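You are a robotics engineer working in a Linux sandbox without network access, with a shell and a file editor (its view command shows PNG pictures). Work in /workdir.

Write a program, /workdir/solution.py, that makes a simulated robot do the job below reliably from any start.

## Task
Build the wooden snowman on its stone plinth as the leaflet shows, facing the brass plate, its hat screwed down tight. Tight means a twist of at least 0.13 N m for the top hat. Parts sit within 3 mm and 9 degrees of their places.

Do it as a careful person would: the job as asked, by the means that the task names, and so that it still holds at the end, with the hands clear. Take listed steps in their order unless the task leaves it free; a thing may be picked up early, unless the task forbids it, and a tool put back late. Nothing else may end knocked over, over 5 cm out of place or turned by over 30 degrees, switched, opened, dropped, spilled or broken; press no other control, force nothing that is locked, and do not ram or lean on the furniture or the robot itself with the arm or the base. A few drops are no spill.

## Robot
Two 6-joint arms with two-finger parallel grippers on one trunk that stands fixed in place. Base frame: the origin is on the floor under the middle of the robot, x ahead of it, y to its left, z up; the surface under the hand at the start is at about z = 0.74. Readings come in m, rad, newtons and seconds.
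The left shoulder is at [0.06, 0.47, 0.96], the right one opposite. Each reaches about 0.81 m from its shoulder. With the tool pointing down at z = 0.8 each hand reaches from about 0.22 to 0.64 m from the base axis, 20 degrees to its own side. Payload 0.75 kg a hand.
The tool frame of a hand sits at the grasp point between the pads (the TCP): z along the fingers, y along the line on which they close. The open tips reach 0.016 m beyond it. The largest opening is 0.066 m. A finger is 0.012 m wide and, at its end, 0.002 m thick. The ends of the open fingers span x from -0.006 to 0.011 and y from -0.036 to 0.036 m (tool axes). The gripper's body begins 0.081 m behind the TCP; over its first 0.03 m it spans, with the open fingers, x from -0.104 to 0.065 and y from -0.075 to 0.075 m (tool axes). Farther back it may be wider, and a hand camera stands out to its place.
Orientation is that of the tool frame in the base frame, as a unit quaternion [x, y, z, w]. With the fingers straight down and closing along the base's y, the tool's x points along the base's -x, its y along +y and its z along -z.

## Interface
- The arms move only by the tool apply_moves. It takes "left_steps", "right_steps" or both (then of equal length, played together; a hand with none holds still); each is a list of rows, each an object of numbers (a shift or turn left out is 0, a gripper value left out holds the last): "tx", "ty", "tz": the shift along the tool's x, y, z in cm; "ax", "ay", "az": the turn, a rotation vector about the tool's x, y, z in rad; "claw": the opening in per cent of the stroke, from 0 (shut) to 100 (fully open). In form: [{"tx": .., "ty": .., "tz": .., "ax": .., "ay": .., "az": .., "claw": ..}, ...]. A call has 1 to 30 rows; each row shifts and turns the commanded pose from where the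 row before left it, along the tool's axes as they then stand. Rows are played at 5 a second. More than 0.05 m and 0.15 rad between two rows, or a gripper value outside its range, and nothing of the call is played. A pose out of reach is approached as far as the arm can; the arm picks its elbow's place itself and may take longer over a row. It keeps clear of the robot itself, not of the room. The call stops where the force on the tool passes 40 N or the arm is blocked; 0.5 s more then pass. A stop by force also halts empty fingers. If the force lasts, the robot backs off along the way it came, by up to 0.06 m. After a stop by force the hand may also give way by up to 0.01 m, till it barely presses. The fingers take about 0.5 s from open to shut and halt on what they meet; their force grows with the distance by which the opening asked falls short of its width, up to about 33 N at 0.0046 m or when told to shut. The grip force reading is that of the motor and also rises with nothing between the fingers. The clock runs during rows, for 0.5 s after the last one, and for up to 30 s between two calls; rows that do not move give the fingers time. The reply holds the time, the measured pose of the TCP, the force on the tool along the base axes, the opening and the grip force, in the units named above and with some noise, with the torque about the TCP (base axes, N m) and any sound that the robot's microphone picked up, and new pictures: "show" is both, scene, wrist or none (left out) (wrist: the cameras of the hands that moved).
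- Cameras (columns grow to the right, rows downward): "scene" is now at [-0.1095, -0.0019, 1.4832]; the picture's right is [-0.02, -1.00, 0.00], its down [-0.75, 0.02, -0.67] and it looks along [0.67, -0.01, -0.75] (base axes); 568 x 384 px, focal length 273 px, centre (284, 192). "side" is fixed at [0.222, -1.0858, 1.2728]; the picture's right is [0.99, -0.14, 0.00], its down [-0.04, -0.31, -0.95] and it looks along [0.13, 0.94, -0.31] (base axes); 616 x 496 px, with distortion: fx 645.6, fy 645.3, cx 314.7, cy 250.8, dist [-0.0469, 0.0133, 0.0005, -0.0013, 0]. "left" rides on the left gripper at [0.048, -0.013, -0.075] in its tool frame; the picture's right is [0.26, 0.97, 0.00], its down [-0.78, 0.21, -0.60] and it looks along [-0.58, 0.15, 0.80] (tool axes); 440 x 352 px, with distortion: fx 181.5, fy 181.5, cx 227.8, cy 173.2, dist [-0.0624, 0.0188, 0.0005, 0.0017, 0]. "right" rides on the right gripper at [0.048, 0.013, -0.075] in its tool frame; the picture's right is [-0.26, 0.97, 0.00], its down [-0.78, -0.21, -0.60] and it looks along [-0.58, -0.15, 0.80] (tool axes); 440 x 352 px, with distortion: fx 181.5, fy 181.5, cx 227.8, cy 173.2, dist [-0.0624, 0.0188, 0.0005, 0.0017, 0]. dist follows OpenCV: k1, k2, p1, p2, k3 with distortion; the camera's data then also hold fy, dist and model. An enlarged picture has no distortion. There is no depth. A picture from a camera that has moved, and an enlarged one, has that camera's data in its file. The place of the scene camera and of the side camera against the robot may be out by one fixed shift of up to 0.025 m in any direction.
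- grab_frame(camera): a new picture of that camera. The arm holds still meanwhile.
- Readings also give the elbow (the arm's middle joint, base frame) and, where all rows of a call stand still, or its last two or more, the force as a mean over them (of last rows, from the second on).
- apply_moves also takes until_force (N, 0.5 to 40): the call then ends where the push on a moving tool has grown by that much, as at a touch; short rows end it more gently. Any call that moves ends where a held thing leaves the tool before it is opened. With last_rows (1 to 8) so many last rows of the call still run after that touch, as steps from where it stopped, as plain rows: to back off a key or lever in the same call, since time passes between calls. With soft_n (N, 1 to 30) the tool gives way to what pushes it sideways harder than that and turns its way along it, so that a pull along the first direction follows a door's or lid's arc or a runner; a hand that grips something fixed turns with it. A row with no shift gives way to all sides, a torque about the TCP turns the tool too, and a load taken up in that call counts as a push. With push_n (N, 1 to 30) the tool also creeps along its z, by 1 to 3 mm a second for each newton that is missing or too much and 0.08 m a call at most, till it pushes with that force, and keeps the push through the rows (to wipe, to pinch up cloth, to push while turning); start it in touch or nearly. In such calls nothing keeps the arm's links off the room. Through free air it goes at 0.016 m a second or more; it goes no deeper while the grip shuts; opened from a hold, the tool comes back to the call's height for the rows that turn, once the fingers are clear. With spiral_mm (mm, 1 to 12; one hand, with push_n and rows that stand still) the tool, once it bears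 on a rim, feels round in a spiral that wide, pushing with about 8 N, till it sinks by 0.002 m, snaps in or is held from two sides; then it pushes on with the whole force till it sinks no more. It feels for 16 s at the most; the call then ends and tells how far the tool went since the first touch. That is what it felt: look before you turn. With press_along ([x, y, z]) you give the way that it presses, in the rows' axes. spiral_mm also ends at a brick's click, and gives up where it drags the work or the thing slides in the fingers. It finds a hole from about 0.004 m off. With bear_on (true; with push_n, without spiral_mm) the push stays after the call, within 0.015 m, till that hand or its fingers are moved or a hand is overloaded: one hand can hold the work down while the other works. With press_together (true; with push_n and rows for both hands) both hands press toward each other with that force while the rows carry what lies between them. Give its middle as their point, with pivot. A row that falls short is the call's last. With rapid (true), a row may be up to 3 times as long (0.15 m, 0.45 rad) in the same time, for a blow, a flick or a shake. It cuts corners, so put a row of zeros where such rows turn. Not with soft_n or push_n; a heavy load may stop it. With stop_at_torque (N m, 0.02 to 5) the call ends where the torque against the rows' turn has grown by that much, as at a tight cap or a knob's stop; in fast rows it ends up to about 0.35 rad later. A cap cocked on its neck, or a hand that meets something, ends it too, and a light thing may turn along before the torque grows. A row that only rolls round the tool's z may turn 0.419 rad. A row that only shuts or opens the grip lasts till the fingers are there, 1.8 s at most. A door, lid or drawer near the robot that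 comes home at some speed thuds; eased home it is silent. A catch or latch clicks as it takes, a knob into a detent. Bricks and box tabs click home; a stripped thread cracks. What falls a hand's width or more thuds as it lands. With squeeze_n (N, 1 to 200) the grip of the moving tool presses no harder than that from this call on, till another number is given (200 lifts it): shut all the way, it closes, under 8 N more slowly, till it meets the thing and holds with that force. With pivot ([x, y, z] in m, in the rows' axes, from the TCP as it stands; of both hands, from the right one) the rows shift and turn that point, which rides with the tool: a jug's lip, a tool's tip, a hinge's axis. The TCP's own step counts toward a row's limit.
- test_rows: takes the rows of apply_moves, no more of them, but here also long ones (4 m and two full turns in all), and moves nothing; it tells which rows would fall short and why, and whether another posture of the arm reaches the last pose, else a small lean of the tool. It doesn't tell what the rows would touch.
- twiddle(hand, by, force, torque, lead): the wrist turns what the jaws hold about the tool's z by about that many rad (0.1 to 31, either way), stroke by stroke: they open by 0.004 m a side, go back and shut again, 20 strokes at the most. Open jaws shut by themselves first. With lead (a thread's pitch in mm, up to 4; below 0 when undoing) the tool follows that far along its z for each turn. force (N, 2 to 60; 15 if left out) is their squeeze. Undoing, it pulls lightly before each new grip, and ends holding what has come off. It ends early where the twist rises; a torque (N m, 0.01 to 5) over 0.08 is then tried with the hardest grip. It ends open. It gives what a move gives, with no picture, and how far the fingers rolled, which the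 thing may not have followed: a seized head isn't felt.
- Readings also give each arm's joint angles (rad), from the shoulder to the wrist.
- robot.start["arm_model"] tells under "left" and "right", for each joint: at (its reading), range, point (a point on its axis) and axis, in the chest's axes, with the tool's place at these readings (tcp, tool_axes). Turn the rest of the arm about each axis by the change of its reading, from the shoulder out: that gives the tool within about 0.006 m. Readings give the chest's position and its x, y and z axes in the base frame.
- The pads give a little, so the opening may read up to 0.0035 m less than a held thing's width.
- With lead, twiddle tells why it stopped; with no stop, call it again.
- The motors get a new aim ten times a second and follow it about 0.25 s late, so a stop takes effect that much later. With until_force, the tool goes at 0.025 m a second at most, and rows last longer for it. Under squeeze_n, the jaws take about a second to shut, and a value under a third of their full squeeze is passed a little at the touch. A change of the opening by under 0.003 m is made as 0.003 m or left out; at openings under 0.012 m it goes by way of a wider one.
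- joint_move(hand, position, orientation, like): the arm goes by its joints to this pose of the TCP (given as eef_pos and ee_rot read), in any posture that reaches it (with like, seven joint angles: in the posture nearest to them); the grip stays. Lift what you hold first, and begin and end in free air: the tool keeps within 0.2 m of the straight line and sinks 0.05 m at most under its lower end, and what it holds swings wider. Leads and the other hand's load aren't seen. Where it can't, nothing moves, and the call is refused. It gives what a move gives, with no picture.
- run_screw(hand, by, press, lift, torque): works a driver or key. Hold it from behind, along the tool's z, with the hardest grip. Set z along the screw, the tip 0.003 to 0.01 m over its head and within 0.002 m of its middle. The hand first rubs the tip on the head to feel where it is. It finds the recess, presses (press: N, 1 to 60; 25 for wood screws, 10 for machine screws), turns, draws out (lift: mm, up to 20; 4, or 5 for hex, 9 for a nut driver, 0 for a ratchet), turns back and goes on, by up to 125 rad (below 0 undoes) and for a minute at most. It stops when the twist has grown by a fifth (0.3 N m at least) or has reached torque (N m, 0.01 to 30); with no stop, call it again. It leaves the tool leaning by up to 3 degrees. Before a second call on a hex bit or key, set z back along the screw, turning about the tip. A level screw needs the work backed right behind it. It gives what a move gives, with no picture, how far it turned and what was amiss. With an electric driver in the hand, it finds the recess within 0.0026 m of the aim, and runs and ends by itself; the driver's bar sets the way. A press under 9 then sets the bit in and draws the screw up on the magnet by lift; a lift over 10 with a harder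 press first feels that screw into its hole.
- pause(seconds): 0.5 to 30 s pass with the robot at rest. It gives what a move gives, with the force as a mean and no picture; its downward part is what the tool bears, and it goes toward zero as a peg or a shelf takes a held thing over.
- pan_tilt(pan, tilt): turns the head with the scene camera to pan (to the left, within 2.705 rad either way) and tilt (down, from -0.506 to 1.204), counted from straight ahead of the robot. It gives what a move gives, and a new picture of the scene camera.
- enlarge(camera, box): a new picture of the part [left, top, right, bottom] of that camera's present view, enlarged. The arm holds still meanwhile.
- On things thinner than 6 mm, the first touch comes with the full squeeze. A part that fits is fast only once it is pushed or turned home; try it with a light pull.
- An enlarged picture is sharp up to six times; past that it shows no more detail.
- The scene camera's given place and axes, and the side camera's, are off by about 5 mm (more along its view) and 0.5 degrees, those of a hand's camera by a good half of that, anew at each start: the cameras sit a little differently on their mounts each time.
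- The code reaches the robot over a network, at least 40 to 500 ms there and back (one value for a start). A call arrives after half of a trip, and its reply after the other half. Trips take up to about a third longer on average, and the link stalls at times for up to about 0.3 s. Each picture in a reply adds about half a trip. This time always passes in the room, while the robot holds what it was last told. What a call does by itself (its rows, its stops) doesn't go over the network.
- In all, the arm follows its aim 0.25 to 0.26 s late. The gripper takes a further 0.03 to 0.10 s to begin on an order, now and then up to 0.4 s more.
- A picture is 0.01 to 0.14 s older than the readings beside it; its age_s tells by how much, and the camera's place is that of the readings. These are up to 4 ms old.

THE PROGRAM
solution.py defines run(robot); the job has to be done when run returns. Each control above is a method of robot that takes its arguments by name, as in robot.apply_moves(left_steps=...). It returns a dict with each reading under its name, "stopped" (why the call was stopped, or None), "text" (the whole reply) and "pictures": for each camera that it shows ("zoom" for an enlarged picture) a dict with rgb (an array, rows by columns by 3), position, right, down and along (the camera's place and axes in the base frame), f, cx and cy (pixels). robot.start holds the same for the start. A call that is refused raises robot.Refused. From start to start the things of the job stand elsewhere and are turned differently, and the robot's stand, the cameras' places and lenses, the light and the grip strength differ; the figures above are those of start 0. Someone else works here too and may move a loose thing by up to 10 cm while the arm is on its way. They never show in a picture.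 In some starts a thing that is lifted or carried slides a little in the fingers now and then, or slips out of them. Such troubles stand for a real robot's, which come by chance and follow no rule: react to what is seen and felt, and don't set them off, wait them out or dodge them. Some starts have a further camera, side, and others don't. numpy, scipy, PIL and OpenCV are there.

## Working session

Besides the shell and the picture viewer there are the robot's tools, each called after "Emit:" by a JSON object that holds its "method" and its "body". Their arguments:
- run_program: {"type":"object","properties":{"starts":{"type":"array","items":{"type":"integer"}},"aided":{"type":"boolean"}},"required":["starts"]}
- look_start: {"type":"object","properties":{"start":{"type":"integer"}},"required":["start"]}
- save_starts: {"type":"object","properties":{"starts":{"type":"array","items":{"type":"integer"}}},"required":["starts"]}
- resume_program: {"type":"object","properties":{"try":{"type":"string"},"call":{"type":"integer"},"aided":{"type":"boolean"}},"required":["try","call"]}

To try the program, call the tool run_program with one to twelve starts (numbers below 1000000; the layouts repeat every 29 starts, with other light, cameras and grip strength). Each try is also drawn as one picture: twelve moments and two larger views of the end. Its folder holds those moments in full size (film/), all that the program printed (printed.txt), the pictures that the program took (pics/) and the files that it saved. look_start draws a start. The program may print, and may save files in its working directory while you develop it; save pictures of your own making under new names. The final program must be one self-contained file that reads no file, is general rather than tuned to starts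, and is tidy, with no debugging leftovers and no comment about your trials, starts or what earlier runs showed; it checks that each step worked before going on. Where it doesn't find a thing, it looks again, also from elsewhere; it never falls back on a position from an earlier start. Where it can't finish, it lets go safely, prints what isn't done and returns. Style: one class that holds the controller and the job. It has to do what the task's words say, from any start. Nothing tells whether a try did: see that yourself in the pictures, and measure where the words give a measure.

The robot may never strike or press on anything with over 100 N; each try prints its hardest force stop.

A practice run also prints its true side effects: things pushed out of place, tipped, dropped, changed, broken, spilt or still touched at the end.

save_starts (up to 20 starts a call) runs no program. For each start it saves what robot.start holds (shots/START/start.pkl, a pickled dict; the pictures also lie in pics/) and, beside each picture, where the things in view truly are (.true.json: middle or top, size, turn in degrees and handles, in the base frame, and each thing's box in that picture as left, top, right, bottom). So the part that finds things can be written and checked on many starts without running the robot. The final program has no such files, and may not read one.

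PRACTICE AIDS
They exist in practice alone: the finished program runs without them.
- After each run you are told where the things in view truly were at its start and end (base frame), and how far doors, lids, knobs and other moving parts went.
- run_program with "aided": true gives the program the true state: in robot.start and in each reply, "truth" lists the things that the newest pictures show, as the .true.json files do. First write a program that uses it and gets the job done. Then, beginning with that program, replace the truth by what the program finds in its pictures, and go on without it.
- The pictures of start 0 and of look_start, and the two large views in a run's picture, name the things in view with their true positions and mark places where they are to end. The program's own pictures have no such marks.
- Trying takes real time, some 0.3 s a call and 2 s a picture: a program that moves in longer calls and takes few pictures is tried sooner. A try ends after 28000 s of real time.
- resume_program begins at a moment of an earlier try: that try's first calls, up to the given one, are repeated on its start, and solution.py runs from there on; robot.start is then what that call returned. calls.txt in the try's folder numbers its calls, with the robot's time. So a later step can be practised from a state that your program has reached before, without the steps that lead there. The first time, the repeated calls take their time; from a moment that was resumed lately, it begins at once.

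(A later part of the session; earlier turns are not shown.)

```bash
cd /workdir && cat src/j_hands.py src/k_job.py
```

```text
    # ------------------------------------------------------------ taking and fitting parts

    def approach(self, arm, thing, grip):
        """Brings the open fingers before a part, and then nearly around it."""
        self.use(arm)
        self.claw(arm, opening(grip.width))
        self.travel(arm, self.solve(arm, world(thing) @ grip.tool @ shift(-Z * STANDOFF)))
        self.look(arm, thing)
        off = twist(arm.hand.frame, world(thing) @ grip.tool @ shift(-Z * STANDOFF))
        print('approach', off / np.repeat([DEG, MM], 3))  #D
        if np.linalg.norm(off[:3]) > 20 * DEG or np.linalg.norm(off[3:]) > 20 * MM:
            raise Trouble(f'the {thing.name} lies otherwise than it did')
        self.glide(arm, world(thing) @ grip.tool @ shift(-Z * 18 * MM))
        self.look(arm, thing)

    def shut_on(self, arm, thing, grip, squeeze):
        """Steers the open fingers to their place on a part and shuts them."""
        for _ in range(4):
            off = twist(arm.hand.frame, world(thing) @ grip.tool)
            if np.abs(off[3:]).max() < 1 * MM and np.abs(off[:3]).max() < 1.5 * DEG:
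                break
            self.glide(arm, world(thing) @ grip.tool)
            self.look(arm, thing)
        off = twist(arm.hand.frame, world(thing) @ grip.tool)
        print('take off', _, off[:3] / DEG, off[3:] / MM)  #D
        if np.abs(off[3:]).max() > 4 * MM:
            raise Trouble(f'the fingers do not get around the {thing.name}')
        self.claw(arm, 0, squeeze)
        print('width', arm.width, grip.width)  #D
        if abs(arm.width - grip.width + 1 * MM) > 4 * MM:
            raise Trouble(f'the {thing.name} is not in the fingers')

    def grasp(self, arm, thing, grip):
        """Takes hold of a part where it is. One that sits in another is held lightly."""
        self.approach(arm, thing, grip)
        self.shut_on(arm, thing, grip, LIGHT if thing.bed else FIRM)
        arm.place = Record(base=thing.parent, seat=thing.frame, entry=thing.bed)
        thing.girth = arm.width
        self.hold(arm, thing)
        if not arm.place.entry:
            thing.anchor = shift(-Y * carry(thing.frame, grip.tool[:3, 3])[1]) @ thing.frame

    def lift(self, arm):
        """Lifts the held part, or draws it out of its hole in short steps and sees that the holder stays behind."""
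        thing, source = arm.held, arm.place
        first, before = self.seat(source), thing.frame
        if source.entry:
            height, stride = twist(first, world(thing))[5], (4 if source.entry < .04 else 30) * MM
            for _ in range(12):
                if height > source.entry - 5 * MM:
                    break
                aim = min(height + stride, source.entry - 3 * MM)
                self.play(arm, self.line(arm, first @ shift(Z * aim) @ inverse(thing.frame), 4 * MM))
                source.base.spread = source.base.spread + source.base.sway / 16
                off = self.watch(arm, source, twist(first, world(thing))[5] < source.entry - 1.5 * MM)
                height = off[5]
                print('draw', aim, off / np.repeat([DEG, MM], 3), twist(first, self.seat(source)) / np.repeat([DEG, MM], 3))  #D
            else:
                raise Trouble(f'the {thing.name} sticks in the {source.base.name}')
            self.claw(arm, 0)
            self.glide(arm, first @ shift(Z * (source.entry + 2 * HOVER)) @ inverse(thing.frame), 6 * MM)
        else:
            self.glide(arm, shift(Z * 2 * HOVER) @ arm.hand.frame, 6 * MM)
        arm.place = None
        self.look(arm, thing, focus=carry(world(thing), thing.skin))
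        print('in hand', twist(before, thing.frame) / np.repeat([DEG, MM], 3), arm.width)  #D

    def steer(self, arm, place, height, aside=np.zeros(3), guided=False):
        """Moves the held part to a height over its seat, and gives how far from there it is then seen."""
        base, free = place.base, height > place.entry
        tool = self.seat(place, height) @ shift(aside) @ inverse(arm.held.frame)
        (self.follow if free else self.play)(arm, self.line(arm, tool, (12 if free else 5) * MM))
        if not free and base and base.name in PARTS:
            base.spread = base.spread + doubt(1.5 * Z, .1)
        off = self.watch(arm, place, guided) - np.r_[0, 0, 0, aside]
        print('steer', round(height / MM, 1), off / np.repeat([DEG, MM], 3), aside[:2] / MM, round(heading(base.frame) / DEG, 1) if base else '')  #D
        return off

    def line_up(self, arm, place, height, aside, tolerance, tries):
        """Brings the held part nearer and nearer to a point just over a height, till it is within the tolerance."""
        for count, hover in enumerate((4, 3, 2.5, 2, 2, 2)):
            off = self.steer(arm, place, height + hover * MM, aside)
            if count + 1 >= tries and np.hypot(*off[3:5]) < tolerance and np.abs(off[:3]).max() < 2 * DEG:
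                break
        return off

    def poke(self, arm, place, aside):
        """Lines the held part up just over its hole or post and pushes gently. Tells whether it went in."""
        snug = PARTS[arm.held.name].snug
        mouth = place.entry - STUD * (place.final and not snug)
        if mouth < place.entry:
            self.line_up(arm, place, place.entry, aside, 1.3 * MM, 1)
        off = self.line_up(arm, place, mouth, aside, (.6 if snug else 1) * MM, 1 + snug)
        lead = 2.8 * MM
        for _ in range(7):
            before, off = off, self.steer(arm, place, off[5] - lead, aside)
            if off[5] < max(mouth - 4.3 * MM, 4.5 * MM if place.final else 2.5 * MM):
                return True
            if off[5] > before[5] - 1 * MM:
                if off[5] > mouth - 1.2 * MM or lead > 6 * MM:
                    break
                lead += 2.5 * MM
        return False

    def hover(self, arm, place):
        """Looks at the held part from well over its hole or post. Tells whether it has swung in the fingers."""
        self.watch(arm, place, False)
        return arm.held.kind == 'broom' and self.find_tip(arm)

    def enter(self, arm, place):
        """Brings the held part to its hole or post and pokes, a little elsewhere each time, till it goes in.
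        A peg that is stopped stands on the rim, which tells its tip's distance from the camera."""
        thing, item, mends = arm.held, PARTS[arm.held.name], []
        for height in (place.entry + STANDOFF, place.entry + 12 * MM):
            tool = self.seat(place, height) @ inverse(thing.frame)
            if height < place.entry + STANDOFF or self.roomy(arm, tool, 15 * MM):
                self.travel(arm, self.solve(arm, tool))
                self.look(arm, thing)
        arm.place = place
        if not place.entry:
            return
        if thing.kind == 'broom':
            self.hover(arm, place)
        for poke in POKES[:12 if item.peg else 6 if item.snug else 3]:
            ray = unit(carry(inverse(self.seat(place, place.entry)), world(arm.camera)[:3, 3]))
            mend = np.clip(np.median(mends or [0]), -2.5 * MM, 2.5 * MM)
            if self.poke(arm, place, np.dot(poke - (mend, 0), [unit(ray * (1, 1, 0)), unit(np.cross(Z, ray))])):
                return
            stopped = inverse(self.seat(place)) @ arm.hand.frame
            rise = place.entry + 12 * MM - (stopped @ thing.frame)[2, 3]
            self.play(arm, self.line(arm, self.seat(place, rise) @ stopped))
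            if self.hover(arm, place):
                mends = []
            elif item.peg and ray[2] > .4:
                mends.append((place.entry - .4 * MM - (stopped @ thing.frame)[2, 3]) * np.hypot(*ray[:2]) / ray[2])
            print('MEND', np.divide(mends, MM))  #D
        thing.askew = thing.kind in STANDS
        raise Trouble(f'the {thing.name} does not go in')

    def push_home(self, arm, place):
        """Pushes the held part down to its seat, harder while it doesn't move."""
        thing, snug = arm.held, PARTS[arm.held.name].snug
        if snug and place.entry:
            self.claw(arm, 0, LIGHT)
        height, push = twist(self.seat(place), world(thing))[5], 1 * MM
        for _ in range(12):
            aim = max(height - (6 if snug else 40) * MM, place.drop)
            before, height = height, self.steer(arm, place, aim - push, guided=place.entry > 0)[5]
            if height < place.drop + .5 * MM + push / 2 or push > 6 * MM:
                break
            push += 2 * MM * (height > (before + aim) / 2 or aim == place.drop)
        if place.base and place.base.name in PARTS:
            self.centre(arm, place)

    def centre(self, arm, place):
        """Turns a ball to the middle of its play on the post, by the held peg that sits in it."""
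        ball = place.base
        for _ in range(3):
            off = twist(PARTS[ball.name].seat, ball.frame)[2]
            if abs(off) < 1.5 * DEG:
                break
            self.steer(arm, Record(base=ball, seat=pose(-Z * off) @ place.seat, entry=place.entry), -1 * MM, guided=True)

    def release(self, arm, place):
        """Lets the held part go at a place, backs off and looks how it sits there."""
        thing = arm.held
        self.claw(arm, opening(arm.width))
        arm.held = arm.place = None
        self.lodge(thing, place, (0, 0, 1, 0, 0, PARTS[thing.name].snug))
        if PARTS[thing.name].peg:
            self.settle(thing, place)
        self.glide(arm, arm.hand.frame @ shift(-Z * STANDOFF))
        self.look(arm, thing, focus=np.vstack([carry(world(thing), thing.skin), self.seat(place)[:3, 3] + .03 * spokes(4)]))
        thing.sway = SEATED if place.entry else ON_TABLE
        print('left', twist(place.seat, thing.frame) / np.repeat([DEG, MM], 3))  #D

    def set_down(self, arm):
        """Puts the held part on a free spot of the table, upright if it can stand, where it is then sought anew."""
        thing, finger = arm.held, FINGER_SKIN + Y * arm.width / 2
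        tools = (SPINS[:, None] @ [pose(Y * tilt * DEG) for tilt in range(120, 241, 5)]).reshape(-1, 4, 4)
        lowest = [(tools[:, 2, :3] @ points.T).min(1) - clearance * MM
                  for points, clearance in ((carry(thing.frame, thing.skin), 1), (finger, 3), (PALM_SKIN, 14))]
        tools[:, 2, 3] = TABLE - np.min(lowest, axis=0)
        slant = np.abs(np.arcsin((tools @ thing.frame)[:, 2, 2]) - np.pi / 2 * (thing.kind in STANDS))
        costs = slant / (3 * DEG) + (lowest[0] + tools[:, 2, 3] - TABLE) / MM
        spots, room = self.open_table(thing)
        tools = np.array([shift(spot * (1, 1, 0)) for spot in spots]).reshape(-1, 1, 4, 4) @ tools[costs < costs.min() + 4]
        costs = strain(arm, tools) + costs[costs < costs.min() + 4] - room[:, None] / (20 * MM)
        for tool in tools.reshape(-1, 4, 4)[np.argsort(costs, axis=None)[:900:3]]:
            above, back = shift(Z * 25 * MM) @ tool, tool @ shift(-Z * STANDOFF)
            if crowding([tool, above, back], opening(arm.width), self.solids(but=thing)) < 1 and strain(arm, above) < np.inf:
                self.use(arm)
                self.travel(arm, self.solve(arm, above))
                self.look(arm)
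                self.play(arm, self.line(arm, tool, 6 * MM))
                self.claw(arm, opening(arm.width))
                self.lose(thing)
                return self.glide(arm, back)
        raise Trouble(f'no room to put the {thing.name} down')

    def adjust(self, thing):
        """Grips a part that has entered its place, and turns and pushes it home.
        A mitten is turned a little past its place, against the way that it has rolled."""
        holds, solids, goal = PARTS[thing.name].grips, self.solids(but=thing), self.goal(thing)
        off, turn = self.misfit(thing)
        if thing.kind == 'arm':
            thing.trim = np.clip(thing.trim - np.sign(off[2]) * DEG, -2 * DEG, 2 * DEG)
        place = Record(base=goal.base, seat=goal.seat @ SPINS[turn] @ pose(Z * thing.trim), entry=goal.entry, drop=0.0)
        costs = [grip_costs(arm, holds, world(thing), Z * 0, solids)[0] + [hold.costs for hold in holds]
                 + grip_costs(arm, holds, self.seat(place), Z * 0, solids)[0] for arm in self.arms]
        if np.min(costs) == np.inf:
            raise Trouble(f'no grip to set the {thing.name} right')
        which, row, spin = cheapest(costs)
        arm = self.arms[which]
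        self.grasp(arm, thing, Record(tool=holds[row].tools[spin], width=holds[row].width))
        self.push_home(arm, place)
        self.release(arm, place)

    # ------------------------------------------------------------ screwing the hat down

    def turn_hat(self, arm, hat, start, first, last):
        """Turns the hand along the hat's thread between two clockwise angles from a pose. Gives the twist that it then feels."""
        angles, hold = np.linspace(first, last, 2 + int(abs(last - first) / .125))[1:], inverse(world(hat)) @ start
        turns = np.array([pose(-Z * angle, -Z * PITCH * angle / (2 * np.pi)) for angle in angles])
        self.play(arm, self.solve(arm, world(hat) @ turns @ hold))
        return -arm.torque

    def screw(self, hat):
        """Turns the hat down stroke by stroke with a grip that slips at the end of the thread, and then
        a little further with the hardest grip. It is tight when the twist has risen enough over the idle one."""
        arm, grip, sweep = self.choose_stroke(hat)
        marks = np.linspace(0, sweep - HEAVE, 1 + int(np.ceil((sweep - HEAVE) / 1.1)))
        hat.sway, twists = ON_THREAD, [.04]
        self.approach(arm, hat, grip)
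        while self.screwed < 2 * THREAD:
            self.shut_on(arm, hat, grip, CLUTCH)
            start, tight = arm.hand.frame, False
            for first, last in zip(marks, marks[1:]):
                twists.append(self.turn_hat(arm, hat, start, first, last))
                self.screwed += last - first
                idle = np.clip(np.median(twists), 0, .08)
                print('   twist', twists[-1], idle, self.screwed)  #D
                overdue = self.screwed > 1.2 * THREAD and last == marks[-1]
                if overdue or self.screwed > .7 * THREAD and twists[-1] > idle + .09:
                    self.claw(arm, 0)
                    rise = max(twists[-1], self.turn_hat(arm, hat, start, last, last + HEAVE)) - idle
                    print('   rise', rise)  #D
                    last, tight = last + HEAVE, rise > TIGHT
                    break
            self.claw(arm, opening(grip.width))
            height = 0 if tight else max(self.misfit(hat)[0][5] - PITCH * last / (2 * np.pi), 0)
            hat.frame = hat.frame @ shift(Z * (height - self.misfit(hat)[0][5]))
            if tight:
                self.tight = True
                self.glide(arm, arm.hand.frame @ shift(-Z * STANDOFF))
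            else:
                self.turn_hat(arm, hat, start, last, 0)
            hat.spread, hat.parent.spread = hat.spread + ON_THREAD / 4, hat.parent.spread + ON_TABLE / 16
            self.look(arm, hat)
            print('hat', self.misfit(hat)[0] / np.repeat([DEG, MM], 3))  #D
            if tight:
                return
        raise Trouble('the hat does not come tight')

    # ------------------------------------------------------------ the job

    def use(self, arm):
        for other in self.arms:
            if other is not arm:
                self.park(other)

    def prepare(self):
        """Finds the things, and how far each arm's readings are off."""
        if self.head is None:
            self.survey()
            for arm in self.arms:
                self.calibrate_camera(arm)
        for name in ('plinth', 'block'):
            if self.things[name].lost:
                self.seek_by_hand(self.things[name])
        middle = (world(self.things['plinth'])[:3, 3] + world(self.things['block'])[:3, 3]) / 2
        for arm in self.arms:
            toward = unit((shoulder(arm.side) - middle) * (1, 1, 0))
            for aside, turn in ((.05, 0), (.1, -50)):
                self.vantage(middle + Y * arm.side * aside, unit(Z + .45 * rot(Z * turn * arm.side * DEG) @ toward), .36, [arm])
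                self.look(arm)
        offset = np.mean([arm.error[6:] for arm in self.arms], axis=0) * (1, 1, 0)
        print('offset', offset, [arm.error for arm in self.arms])  #D
        for item in [self.head] + [thing for thing in self.known() if thing.parent is None]:
            item.frame = shift(-offset) @ item.frame
        self.bare -= offset
        for arm in self.arms:
            arm.error[6:] -= offset
            arm.hand.frame = self.true_tool(arm, arm.joints)
        return True

    def seated(self, thing):
        """Whether a part is at its place; the hat may still be up on its thread."""
        off = self.misfit(thing)[0]
        if thing.kind == 'hat' and not self.tight:
            off[5] = max(off[5] - PARTS['hat'].drops[0], 0)
        print('MISFIT', thing.name, off / np.repeat([DEG, MM], 3))  #D
        turn = (4 if thing.kind == 'arm' else 7) * DEG
        return np.linalg.norm(off[:2]) < 7 * DEG and abs(off[2]) < turn and np.linalg.norm(off[3:]) < 2.2 * MM

    def free(self, arm):
        """Takes a hand back from where its work has failed; with its part, unless that has slipped home or out."""
        thing, place = arm.held, arm.place
        if thing and place and twist(self.seat(place), world(thing))[5] < place.entry - 6 * MM and self.slipped(arm):
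            self.release(arm, place)
        elif thing and arm.width < 1.5 * MM:
            print('DROPPED', thing.name)  #D
            self.lose(thing)
        elif thing and place:
            arm.place = None
            self.play(arm, self.line(arm, self.seat(place, place.entry + 2 * HOVER) @ inverse(thing.frame), 4 * MM))
        if not arm.held and self.room(arm, arm.joints, self.solids()) < 15 * MM:
            self.claw(arm, opening(arm.width))
            self.glide(arm, arm.hand.frame @ shift(-Z * STANDOFF))

    def recover(self):
        """Frees the hands after a step has failed, and sees anew where everything is.
        A part that was missed is allowed more sway, and at last given up for lost."""
        for arm in self.arms:
            self.free(arm)
            if arm.held and (arm.held.askew or arm.held.misses > 3):
                self.set_down(arm)
        for thing in self.known():
            if thing.misses > 3:
                self.lose(thing)
            elif thing.misses and thing.parent:
                thing.sway = thing.sway * 2.5
        self.survey()

    def slipped(self, arm):
        return arm.width < max(arm.held.girth - 4 * MM, 1.5 * MM)

    def advance(self, thing):
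        """Takes the next step toward having a part at its place. Tells whether it is there."""
        holder = next((arm for arm in self.arms if arm.held is thing), None)
        lost = [other for other in self.things.values() if other.lost and other.kind != 'leaflet']
        if any(other.amiss for other in self.known() if other.parent is None):
            self.survey()
        elif thing.amiss and not holder:
            self.inspect(thing)
        elif lost:
            self.seek_by_hand(lost[0])
        elif holder:
            place = self.choose_place(holder)
            self.enter(holder, place)
            self.push_home(holder, place)
            thing.sake = None
            self.release(holder, place)
        elif thing.stirred:
            self.make_way(thing)
        elif not self.entered(thing):
            self.inspect(thing)
            if not thing.lost:
                arm, grip = self.choose_grip(thing)
                self.grasp(arm, thing, grip)
                self.lift(arm)
        elif not self.seated(thing):
            self.adjust(thing)
        elif thing.kind == 'hat' and not self.tight:
            self.screw(thing)
        else:
            return True
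        return False

    def persist(self, step, *arguments):
        """Repeats a step till it tells that its work is done, and starts afresh when it fails."""
        failures = []
        for _ in range(30):
            try:
                if self.shaken:
                    self.recover()
                self.shaken = False
                if step(*arguments):
                    return
            except (Trouble, ValueError, self.robot.Refused) as trouble:
                print(f'Starting afresh: {trouble}.')
                print(traceback.format_exc() if not isinstance(trouble, Trouble) else '')  #D
                self.shaken, failures = True, failures + [trouble]
                if len(failures) > 7:
                    break
        raise Trouble(failures[-1] if failures else 'the work does not get on')

    def make_way(self, thing):
        """Moves what would keep a loose part from being taken in its turn."""
        thing.stirred = False
        mover = thing.name in PARTS and thing.parent is None and not thing.sake and self.choose_mover(thing)
        if mover:
            self.persist(lambda: not mover.sake or self.advance(mover))

    def mount(self, name):
        self.persist(self.advance, self.things[name])

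    def confirm(self):
        """Gives the mittens time to roll in their loose holes, looks at them and sets them right. Tells whether both were."""
        self.note(self.robot.pause(seconds=30))
        self.rounds += 1
        mittens = [self.things[name] for name in ('left arm', 'right arm')]
        for thing in mittens:
            thing.spread = thing.spread + doubt(8 * Z)
            self.inspect(thing)
        rolled = [thing for thing in mittens if not self.seated(thing)]
        for thing in rolled:
            self.mount(thing.name)
        return not rolled or self.rounds > 8

    def build(self):
        self.persist(self.prepare)
        *snowman, tree, broom = PARTS
        for name in snowman:
            for thing in self.known():
                self.make_way(thing)
            self.mount(name)
            if name == 'right arm':
                self.persist(self.confirm)
            self.dump(name)  #D
        for name in sorted((tree, broom), key=lambda name: -self.direct_cost(self.things[name])):
            self.mount(name)
            self.dump(name)  #D
        self.persist(self.confirm)
        for name in PARTS:
            self.mount(name)

    def withdraw(self):
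        """Lays down whatever the hands still hold, and parks them. Tells that this is done."""
        for arm in self.arms:
            self.free(arm)
            if arm.held:
                self.set_down(arm)
        for arm in self.arms:
            self.park(arm)
        return True

    def work(self):
        """Does the job as far as it can, takes the hands clear, and says what is left."""
        for stage in (self.build, lambda: self.persist(self.withdraw)):
            try:
                self.shaken = False
                stage()
            except Trouble as trouble:
                print(f'Giving up: {trouble}.')
        known = [thing.name for thing in self.known()]
        left = [f'the {name} is not at its place' for name in PARTS if name not in known or not self.seated(self.things[name])]
        left += [] if self.tight else ['the hat is not screwed tight']
        print('Not done: ' + '; '.join(left) + '.' if left else 'The snowman is built and its hat is tight.')


def run(robot):
    Builder(robot).work()
```

```bash
cd /workdir && cat src/g_builder.py src/e_arm.py dev/replay.py dev/hooks.py
```

```text
# ---------------------------------------------------------------- the controller and the job

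PARKED = np.array([0, -.3, 1.6, 0, 1.55, 0])
ROW_KEYS = ('ax', 'ay', 'az', 'tx', 'ty', 'tz')
FIRM, CLUTCH, LIGHT = 200, 17, 5
REGRIP, TIGHT, HEAVE = 5.0, .19, .2
ON_TABLE, IN_FINGERS = doubt(5 * Z, (6, 6, 0)), doubt((.7, 7, .7), (3.5, .2, 3.5))
GRIPPED = doubt(1, (.5, .2, .5))
IN_HOLE, SEATED = doubt((2, 2, 6), (.4, .4, 5)), doubt((1.5, 1.5, 6), .5)
ON_THREAD = doubt((.5, .5, 0), (.2, .2, 2))
POKES = np.array([(0, 0), (0, 0), (1.1, 0), (-1.1, 0), (.5, .8), (-.5, -.8), (2.2, 0), (-2.2, 0),
                  (.5, -.8), (-.5, .8), (3.3, 0), (-3.3, 0)]) * MM


class Trouble(Exception):
    """A step did not work."""


class Builder:
    def __init__(self, robot):
        self.robot = robot
        self.things, self.head, self.bare = {}, None, np.zeros((0, 3))
        self.tight, self.shaken, self.screwed, self.rounds = False, False, 0.0, 0
        self.arms = [self.new_arm(name, side) for name, side in SIDES.items()]
        self.note(robot.start)
        for name in ('block', 'leaflet', 'plinth', *PARTS):
            self.add(name)

    def new_arm(self, name, side):
        """An arm's state. `error` is what its readings lack: six joint angles and a shift of its base."""
        start = self.robot.start
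        joints = read_joints(start, name)
        hand = body(tool_at(side, joints))
        lens = picture(start['pictures'][name])
        camera = body(inverse(hand.frame) @ lens.told, parent=hand)
        return Record(name=name, side=side, hand=hand, camera=camera, lens=lens, fingers=body(np.eye(4), parent=hand, margin=1.5 * MM),
                      command=joints, lags=np.zeros((3, 6)), error=np.zeros(9), held=None, place=None, joints=joints, reach=.595,
                      spread=np.diag(np.array([.012, .015, .015, .045, .045, .045, .014, .014, .01]) ** 2))

    # ------------------------------------------------------------ readings and motion

    def note(self, reply):
        for arm in self.arms:
            joints = read_joints(reply, arm.name)
            way = np.linalg.norm(joints - arm.joints)
            arm.spread = arm.spread + way * np.diag(np.r_[[.004] * 6, [.001] * 3] ** 2)
            arm.joints, arm.width = joints, reply[arm.name + '_grip_width']
            arm.torque = np.dot(reply[arm.name + '_wrist_torque'], tool_at(arm.side, joints)[:3, 2])
            arm.hand.frame = self.true_tool(arm, joints)
        return reply

    def true_tool(self, arm, joints):
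        return shift(arm.error[6:]) @ tool_at(arm.side, joints + arm.error[:6])

    def solve(self, arm, tools):
        joints = joints_for(arm.side, shift(-arm.error[6:]) @ tools) - arm.error[:6]
        if not within(joints).all():
            raise Trouble(f'a pose is out of the {arm.name} arm\'s reach')
        return joints

    def play(self, arm, path):
        """Takes the joints along a path, aiming past it by as much as each joint sags and sticks.
        Gives the way that each joint last turned."""
        here, ways, aims = arm.joints, [np.zeros(6, int)], []
        for joints in path:
            turning = np.abs(joints - here) > .0007
            ways.append(np.where(turning, np.sign(joints - here), ways[-1]).astype(int))
            here = np.where(turning, joints, here)
            sag, play = sticking(arm.side, here)
            aims.append(here + sag + ways[-1] * play + arm.lags[ways[-1], range(6)])
        first_ways = np.array(ways)[np.abs(ways).argmax(0), range(6)]
        sag, play = sticking(arm.side, arm.joints)
        commands = [arm.command]
        for aim in [arm.joints + sag + first_ways * np.maximum(play - .004, 0), *aims]:
            step = twist(tool_at(arm.side, commands[-1]), tool_at(arm.side, aim))
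            parts = 1 + int(max(np.linalg.norm(step[:3]) / .14, np.linalg.norm(step[3:]) / .046))
            commands += list(np.linspace(commands[-1], aim, parts + 1)[1:])
        commands.append(commands[-1])
        for first in range(0, len(commands) - 1, 30):
            batch = commands[first:first + 31]
            steps = [twist(tool_at(arm.side, start), tool_at(arm.side, end)) for start, end in zip(batch, batch[1:])]
            rows = [dict(zip(ROW_KEYS, (step * (1, 1, 1, 100, 100, 100)).tolist())) for step in steps]
            reply, arm.command = self.note(self.robot.apply_moves(**{arm.name + '_steps': rows})), batch[-1]
            if reply['stopped']:
                arm.command = arm.joints + sticking(arm.side, arm.joints)[0] / 2
                if wrist_span(arm.side, arm.hand.frame) > .572:
                    arm.reach -= 7 * MM
                raise Trouble(f'the {arm.name} arm was stopped: {reply["stopped"]}')
        return ways[-1]

    def follow(self, arm, path):
        """Plays a path through free air and learns from its end how far the joints lag each way."""
        ways = self.play(arm, path)
        if np.abs(arm.joints - path[-1]).max() > .08:
            raise Trouble(f'the {arm.name} arm fell short')
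        arm.lags[ways, range(6)] += np.abs(ways) * np.clip((path[-1] - arm.joints) * .3, -.003, .003)

    def line(self, arm, tool, pace=12 * MM):
        """The joints' path along a straight line to a tool pose, easing off at its end."""
        start = arm.hand.frame
        step = twist(start, tool)
        count = int(np.ceil(max(np.linalg.norm(step[3:]) / pace, np.linalg.norm(step[:3]) / .06, 1e-3) * 1.5))
        shares = np.sin(np.linspace(0, np.pi / 2, count + 1)[1:])
        return self.solve(arm, np.array([moved(start, step * share) for share in shares]))

    def glide(self, arm, tool, pace=12 * MM):
        self.follow(arm, self.line(arm, tool, pace))

    def known(self):
        return [thing for thing in self.things.values() if not any(item.lost for item in lineage(thing))]

    def solids(self, but=None):
        return TRUNK + [s for thing in self.known() if thing is not but for s in solids_at(thing.shape, world(thing))]

    def room(self, arm, joints, solids):
        """How much room the hand, the forearm and a held part have at some joint angles."""
        frames = shift(arm.error[6:]) @ chain(arm.side, joints + arm.error[:6])[0]
        finger = FINGER_SKIN[::2] + Y * arm.width / 2
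        points = [finger, finger * (1, -1, 1), PALM_SKIN]
        if arm.held:
            points.append(carry(arm.held.frame, arm.held.skin))
        points = carry(frames[-1], np.vstack(points))
        forearm = np.linspace(frames[2, :3, 3], frames[3, :3, 3], 8)[2:]
        return min(gaps(points, solids, .04).min(), points[:, 2].min() - TABLE, gaps(forearm, solids, .09).min() - .05)

    def roomy(self, arm, tool, need):
        """Whether the hand can take a pose and has so much room there."""
        joints = joints_for(arm.side, shift(-arm.error[6:]) @ tool) - arm.error[:6]
        return strain(arm, tool) < np.inf and self.room(arm, joints, self.solids(but=arm.held)) > need

    def spaced(self, arm, corners):
        """A path through joint angles, in steps that fit into rows."""
        path = []
        for start, end in zip(corners, corners[1:]):
            tools = [tool_at(arm.side, joints) for joints in np.linspace(start, end, 7)]
            steps = np.array([twist(*pair) for pair in zip(tools, tools[1:])])
            count = 6 * max(np.linalg.norm(steps[:, 3:], axis=1).max() / .03, np.linalg.norm(steps[:, :3], axis=1).max() / .11)
            path += list(np.linspace(start, end, 2 + int(max(count, np.abs(end - start).max() / .12)))[1:])
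        return path

    def travel(self, arm, goal):
        """Goes to the joint angles by a way that keeps clear of all things.
        To end farther off than the joints can stick means that the commanded pose isn't the one reckoned."""
        start, solids = arm.joints, self.solids(but=arm.held)
        ends = [(tool_at(arm.side, joints)[:3, 3], self.room(arm, joints, solids)) for joints in (start, goal)]

        def clear(joints):
            place = tool_at(arm.side, joints)[:3, 3]
            need = min(.03, *(.7 * room - MM + .15 * np.linalg.norm(place - end) for end, room in ends))
            return self.room(arm, joints, solids) >= need

        def raised(joints, height):
            higher = joints_for(arm.side, shift(Z * height) @ tool_at(arm.side, joints))
            straight = np.abs(higher - joints).max() < 1 and higher[2] > min(joints[2], .8) and within(higher)
            return higher if straight else joints - (0, height / .45, 0, 0, 0, 0)

        heights = sorted(itertools.product((0, .04, .08, .14, .22), repeat=2), key=sum)
        detours = [[raised(start, first), raised(goal, second)] for first, second in heights]
        chance = np.random.default_rng(0)
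        for count in range(150):
            drawn_in = [np.where((0, 1, 1, 0, 0, 0), PARKED, joints) for joints in (start, goal)] * (count % 2)
            corners = [raised(start, chance.uniform(0, .15)), *drawn_in, raised(goal, chance.uniform(0, .15))]
            detours.append(np.clip(corners + chance.normal(0, count / 1000, (len(corners), 6)), *(LIMITS.T + [[.1], [-.1]])))
        for detour in detours:
            path = self.spaced(arm, [start, *detour, goal])
            halves = [(first + second) / 2 for first, second in zip([start] + path, path)]
            if all(map(clear, path)) and all(map(clear, halves)):
                self.follow(arm, path[:-1] + [path[-1] + (path[-2] - path[-1]) * share for share in (.4, .1, 0)])
                if np.abs(arm.joints - goal).max() > .018:
                    arm.command = arm.command + arm.joints - goal
                return
        raise Trouble(f'no clear way for the {arm.name} arm')

    def park(self, arm):
        """Takes an arm out of the way, and there ties its commanded pose to a known one again."""
        if np.abs(arm.joints - PARKED).max() > .1:
            self.travel(arm, PARKED)
            tool = tool_at(arm.side, PARKED)
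            self.note(self.robot.joint_move(hand=arm.name, position=tool[:3, 3].tolist(),
                                            orientation=Rotation.from_matrix(tool[:3, :3]).as_quat().tolist(),
                                            like=np.insert(PARKED, 2, 0).tolist()))
            arm.command, arm.lags = PARKED, np.zeros((3, 6))

    def claw(self, arm, width, squeeze=FIRM):
        rows = [{'claw': float(np.clip(100 * width / WIDEST, 0, 100))}, {}]
        self.note(self.robot.apply_moves(**{arm.name + '_steps': rows}, squeeze_n=squeeze))



# ---------------------------------------------------------------- the arms

SIDES = {'left': 1, 'right': -1}
LIMITS = np.array([(-3.05, 3.05), (-1.81, 1.22), (.04, 3.1), (-3.05, 3.05), (.1, 2.19), (-3.05, 3.05)])
MARGINS = np.array([.1, .04, .1, .15, .15, .15])
UPPER_ARM, FOREARM, HAND = np.array([.05955, 0, .3]), .3, .19974
TRUNK = [solid(cuboid((-300, 185), (-600, 600), (0, 850))), solid(cuboid((-300, 0), (-300, 300), (0, 1600))),
         solid(cuboid((-40, 150), (380, 560), (0, 1000))), solid(cuboid((-40, 150), (-560, -380), (0, 1000)))]


def shoulder(side):
    return np.array([.06, .47 * side, .96])


def within(joints, margin=0.0):
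    return ((joints > LIMITS[:, 0] + margin) & (joints < LIMITS[:, 1] - margin)).all(-1)


def chain(side, joints):
    """The frames after each joint, the last one at the tool, and the joints' axes."""
    axes = np.array([-side * Z, Y, Y, -side * X, Y, -side * X])
    links = [shoulder(side), 0 * X, UPPER_ARM, FOREARM * X, 0 * X, 0 * X]
    frames = [np.eye(4)]
    for link, axis, angle in zip(links, axes, joints - np.array([0, 0, np.pi / 2, 0, 0, 0])):
        frames.append(frames[-1] @ pose(axis * angle, link))
    frames = np.array(frames[1:] + [frames[-1] @ pose(Y * np.pi / 2, HAND * X)])
    return frames, np.einsum('nij,nj->ni', frames[:6, :3, :3], axes)


def tool_at(side, joints):
    return chain(side, joints)[0][-1]


def joint_rates(side, joints, frame):
    """The twist of a frame that rides on the hand for each joint's turn: 6 x joints."""
    frames, axes = chain(side, joints)
    return np.hstack([axes @ frame[:3, :3], np.cross(axes, frame[:3, 3] - frames[:6, :3, 3]) @ frame[:3, :3]]).T


def joints_for(side, tools):
    """The joints for one or many tool poses, elbow up and wrist bent; nan where out of reach."""
    wrist = tools[..., :3, 3] - HAND * tools[..., :3, 2] - shoulder(side)
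    out, up, upper = np.hypot(wrist[..., 0], wrist[..., 1]), wrist[..., 2], np.linalg.norm(UPPER_ARM)
    waist, span = np.arctan2(wrist[..., 1], wrist[..., 0]), np.hypot(out, up)
    with np.errstate(invalid='ignore'):
        rise = np.arctan2(up, out) + np.arccos((upper ** 2 + span ** 2 - FOREARM ** 2) / (2 * upper * span))
    lean = np.arctan2(UPPER_ARM[2], UPPER_ARM[0]) - rise
    dip = np.arctan2(upper * np.sin(rise) - up, out - upper * np.cos(rise))
    across = np.stack([-np.sin(waist), np.cos(waist), 0 * waist], -1)
    ahead = np.stack([np.cos(waist) * np.cos(dip), np.sin(waist) * np.cos(dip), -np.sin(dip)], -1)
    seen = np.stack([ahead, across, np.cross(ahead, across)], -2) @ tools[..., :3, :3]
    return np.stack([-side * waist, lean, dip + np.pi / 2 - lean,
                     -side * np.arctan2(seen[..., 1, 2], -seen[..., 2, 2]),
                     np.arccos(np.clip(seen[..., 0, 2], -1, 1)),
                     -side * np.arctan2(seen[..., 0, 1], -seen[..., 0, 0])], -1)


def sticking(side, joints):
    """How far each joint's aim must lead it to bear the arm's weight, and by how much more to move it."""
    frames, axes = chain(side, joints)
    places = np.array([frames[2, :3, 3], frames[3, :3, 3], carry(frames[6], -22 * MM * X)])
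    moments = np.cross(axes, places[:, None] - frames[:6, :3, 3])[..., 2] * (np.arange(6) <= [[1], [2], [5]])
    sag = (16.2, 31, 13.8) @ moments * (0, 1, .46, 2.5, 2.5, 2.5) * 1e-3
    return sag, np.array([2.8, 7.2, 4.9, 2.3, 4, 2.1]) * 1e-3 + (0, .5, .3, 0, 0, 0) * np.abs(sag)


def read_joints(reply, name):
    """An arm's joint angles from a reply, made finer by the reading of its tool's pose."""
    side, joints = SIDES[name], np.delete(reply[name + '_joint angles'], 2)
    tool, weights = tool_at(side, joints), np.repeat([.7, 4], 3)
    read = pose(Rotation.from_quat(reply[name + '_ee_rot']).as_matrix(), reply[name + '_eef_pos'])
    rates = joint_rates(side, joints, tool) * weights[:, None]
    return joints + np.linalg.solve(rates.T @ rates + np.eye(6), rates.T @ (twist(tool, read) * weights))
import json,pickle,os,time,sys
from PIL import Image
np.set_printoptions(precision=2, suppress=True, linewidth=200)
exec(open('/workdir/dev/hooks.py').read().split('LOG=')[0])
class Off(Builder):
    def show(s,sights):
        s.last=sights
        if s.loud: print('     ',' '.join(f"{getattr(x.body,'name','fing').replace(' ','')[:6]}:{x.count}/{x.support:.2f}" for x in sights if getattr(x,'count',0)>8))
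    loud=False
    def snap(s,arm,focus=None): return s.pic
def offline(run,state,start):
    b=Off.__new__(Off); vars(b).update(pickle.load(open(glob.glob(f'/workdir/runs/{run}/state_{state}.pkl')[0],'rb'))); b.run=run
    st=pickle.load(open(f'/workdir/shots/{start}/start.pkl','rb'))
    for n,t in b.things.items(): t.shape=SHAPES[t.kind]
    for a in b.arms:
        a.lens=picture(st['pictures'][a.name]); a.nominal=inverse(tool_at(a.side,read_joints(st,a.name)))@a.lens.told
    return b
def feed(b,arm,n,width=None):
    E=[int(l.split()[0]) for l in open(f'/workdir/runs/{b.run}/calls.txt') if l.split()[3]=='enlarge']
    f=sorted(glob.glob(f'/workdir/runs/{b.run}/pics/*_zoom.json'),key=lambda x:int(os.path.basename(x).split('_')[0]))[E.index(n)]; raw=json.load(open(f)); raw['rgb']=np.array(Image.open(f[:-4]+'png').convert('RGB'))
    b.pic=picture(raw); j=joints_for(arm.side,b.pic.told@inverse(arm.nominal))
    arm.spread=arm.spread+np.linalg.norm(j-arm.joints)*np.diag(np.r_[[.004]*6,[.001]*3]**2); arm.joints=j; arm.hand.frame=b.true_tool(arm,j)
    if width: arm.width=width
    return b.pic
def moment(run,call):
    "state just before the look at this call, with its picture"
    class U(pickle.Unpickler):
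        def persistent_load(u,i): return None
    d=U(open(f'/workdir/runs/{run}/st/{call}.pkl','rb')).load(); b=Off.__new__(Off); vars(b).update(d); b.run=run
    for n,t in b.things.items(): t.shape=SHAPES[t.kind]; t.skin=skin(t.shape,6*MM)
    arm=[a for a in b.arms if a.name==d['arm']][0]; b.pic=zoom_pic(run,call)
    return b,arm
def zoom_pic(run,n):
    E=[int(l.split()[0]) for l in open(f'/workdir/runs/{run}/calls.txt') if l.split()[3]=='enlarge']
    f=sorted(glob.glob(f'/workdir/runs/{run}/pics/*_zoom.json'),key=lambda x:int(os.path.basename(x).split('_')[0]))[E.index(n)]; raw=json.load(open(f)); raw['rgb']=np.array(Image.open(f[:-4]+'png').convert('RGB'))
    return picture(raw)
import glob, pickle, time, sys, traceback, os
np.set_printoptions(precision=2, suppress=True, linewidth=200)
exec(open('/workdir/dev/lay.py').read())
def overlay(sights, scale=2):
    pic=sights[0].pic
    im=cv2.resize(np.clip(pic.colours[...,::-1],0,255).astype(np.uint8),None,fx=scale,fy=scale,interpolation=cv2.INTER_CUBIC)
    for s in sights:
        l=outline(s)
        if not len(l.points): continue
        off,w=nearest_edges(s.pic,l,3)
        for p,o,ww in zip(l.places,off,w):
            col=(0,255,0) if (ww>.3 and abs(o)<.6) else (0,255,255) if (ww>.3 and abs(o)<1.2) else (255,0,255)
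            cv2.circle(im,tuple(int(x) for x in np.rint(((p+.5)*scale-.5)*16)),14,col,-1,cv2.LINE_AA,4)
    return im
LOG=open('log.txt','w')
import faulthandler; faulthandler.dump_traceback_later(LIMIT if 'LIMIT' in globals() else 2400,exit=True,file=LOG)
def print(*a,**k):
    if a and a[0]=='      refind' and max([x[0] for x in a[3:]]+[-99])<a[2]: return
    if a and a[0]=='      refind': a=a[:3]+max(a[3:],key=lambda x:x[0])
    import builtins; builtins.print(*a,file=LOG,flush=True)
SEEN=set()
class Counter:
    def __init__(s,robot): s.r=robot; s.n=0; s.start=robot.start; s.Refused=robot.Refused; s.last=robot.start
    def __getattr__(s,k):
        f=getattr(s.r,k)
        def g(**kw):
            r=f(**kw); s.n+=1; s.last=r
            odd=[l for l in r['text'].split('\n') if not l.startswith(('time','left_','right_','chest','head pan')) and l.strip()]
            key=''.join(c for c in ' '.join(odd) if c.isalpha())[:60]
            if r.get('stopped') or 'sound' in r['text'] or key not in SEEN: print('  REPLY',s.n,k,' | '.join(odd)[:400]); SEEN.add(key)
            return r
        return g
class Dev(Builder):
    shown=0
    def show(s,sights):
        if not sights: return
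        if s.keep is not None: s.keep.append(dict(n=s.shown+1,col=sights[0].pic.colours.astype(np.float16),f=sights[0].pic.focal,c=sights[0].pic.centre,cam=world(sights[0].camera),things={getattr(x,'name','fingers'):(world(x),x.shape if not hasattr(x,'name') else x.kind,x.margin) for x in sights[0].screens+[sights[0].body]}))
        s.shown+=1; os.makedirs('ov',exist_ok=True)
        cv2.imwrite(f'ov/{s.shown:03d}.jpg',overlay(sights),[cv2.IMWRITE_JPEG_QUALITY,85])
        print(f'  [{s.shown} c{s.robot.n}]',' '.join(f"{getattr(x.body,'name','fing').replace(' ','')[:6]}:{x.count}/{x.support:.2f}" for x in sights if getattr(x,'count',0)>8), getattr(s,'innovation',np.zeros(6))/np.repeat([DEG,MM],3))
    def follow(s,arm,path):
        Builder.follow(s,arm,path); print('   joints off',np.rint((arm.joints-path[-1])*1e3).astype(int),'rows',len(path),'lags',np.rint(arm.lags[1:]*1e3).astype(int).tolist())
    keep=None
    def snap(s,arm,focus=None):
        pic=Builder.snap(s,arm,focus); os.makedirs('st',exist_ok=True)
        class P(pickle.Pickler):
            def persistent_id(p,o):
                return 'x' if isinstance(o,Record) and (hasattr(o,'edges') or hasattr(o,'colours')) or isinstance(o,np.ndarray) and o.size>400 else None
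        with open(f'st/{s.robot.n}.pkl','wb') as f: P(f).dump(dict(things=s.things,arms=s.arms,arm=arm.name,head=s.head))
        return pic
    def side(s,point,zoom=6):
        if 'side' not in s.robot.start['pictures'] and not os.environ.get('SIDE'): pass
        try: p=s.snap('side')
        except Exception as e: return
        os.makedirs('ov',exist_ok=True); s.shown+=1; q=s.snap('side',pixels(p,carry(inverse(p.told),point)),zoom); cv2.imwrite(f'ov/{s.shown:03d}.jpg',np.uint8(q.colours[...,::-1])); print('side',s.shown)
    def prepare(s):
        Builder.prepare(s); s.dump('prep'); return True
    def mount(s,name):
        print('=====',name,'c',s.robot.n,'t',round(s.robot.last['time']) if 'time' in s.robot.last else 0); Builder.mount(s,name)
    def recover(s):
        s.dump('trouble'); Builder.recover(s)
    def dump(s,tag):
        for a in s.arms: a.view=None; a.lens=Record(size=a.lens.size,focal=a.lens.focal,centre=a.lens.centre)
        pickle.dump({k:v for k,v in vars(s).items() if k not in('robot','keep')},open(f'state_{tag.replace(" ","_")}_c{s.robot.n}.pkl','wb'))

def revive(robot,path):
    b=Dev.__new__(Dev); b.robot=Counter(robot); vars(b).update(pickle.load(open(path,'rb'))); b.robot.n=int(path.split('_c')[-1][:-4])
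    for n,t in b.things.items():
        t.kind=PARTS[n].kind if n in PARTS else n; t.shape=SHAPES[t.kind]; t.misses=0; t.trim=0.; t.dropped=getattr(t,'dropped',t.lost); t.stirred=False; t.askew=False; t.skin=skin(t.shape,6*MM)
    for a in b.arms:
        a.fingers.margin=1.5*MM; a.reach=getattr(a,'reach',.595)
        if not hasattr(a,'lags'): a.lags=np.zeros((3,6))
    b.rounds=getattr(b,'rounds',0); b.screwed=getattr(b,'screwed',0.)
    b.note(robot.start) if 'left_joint angles' in robot.start else None
    return b
```

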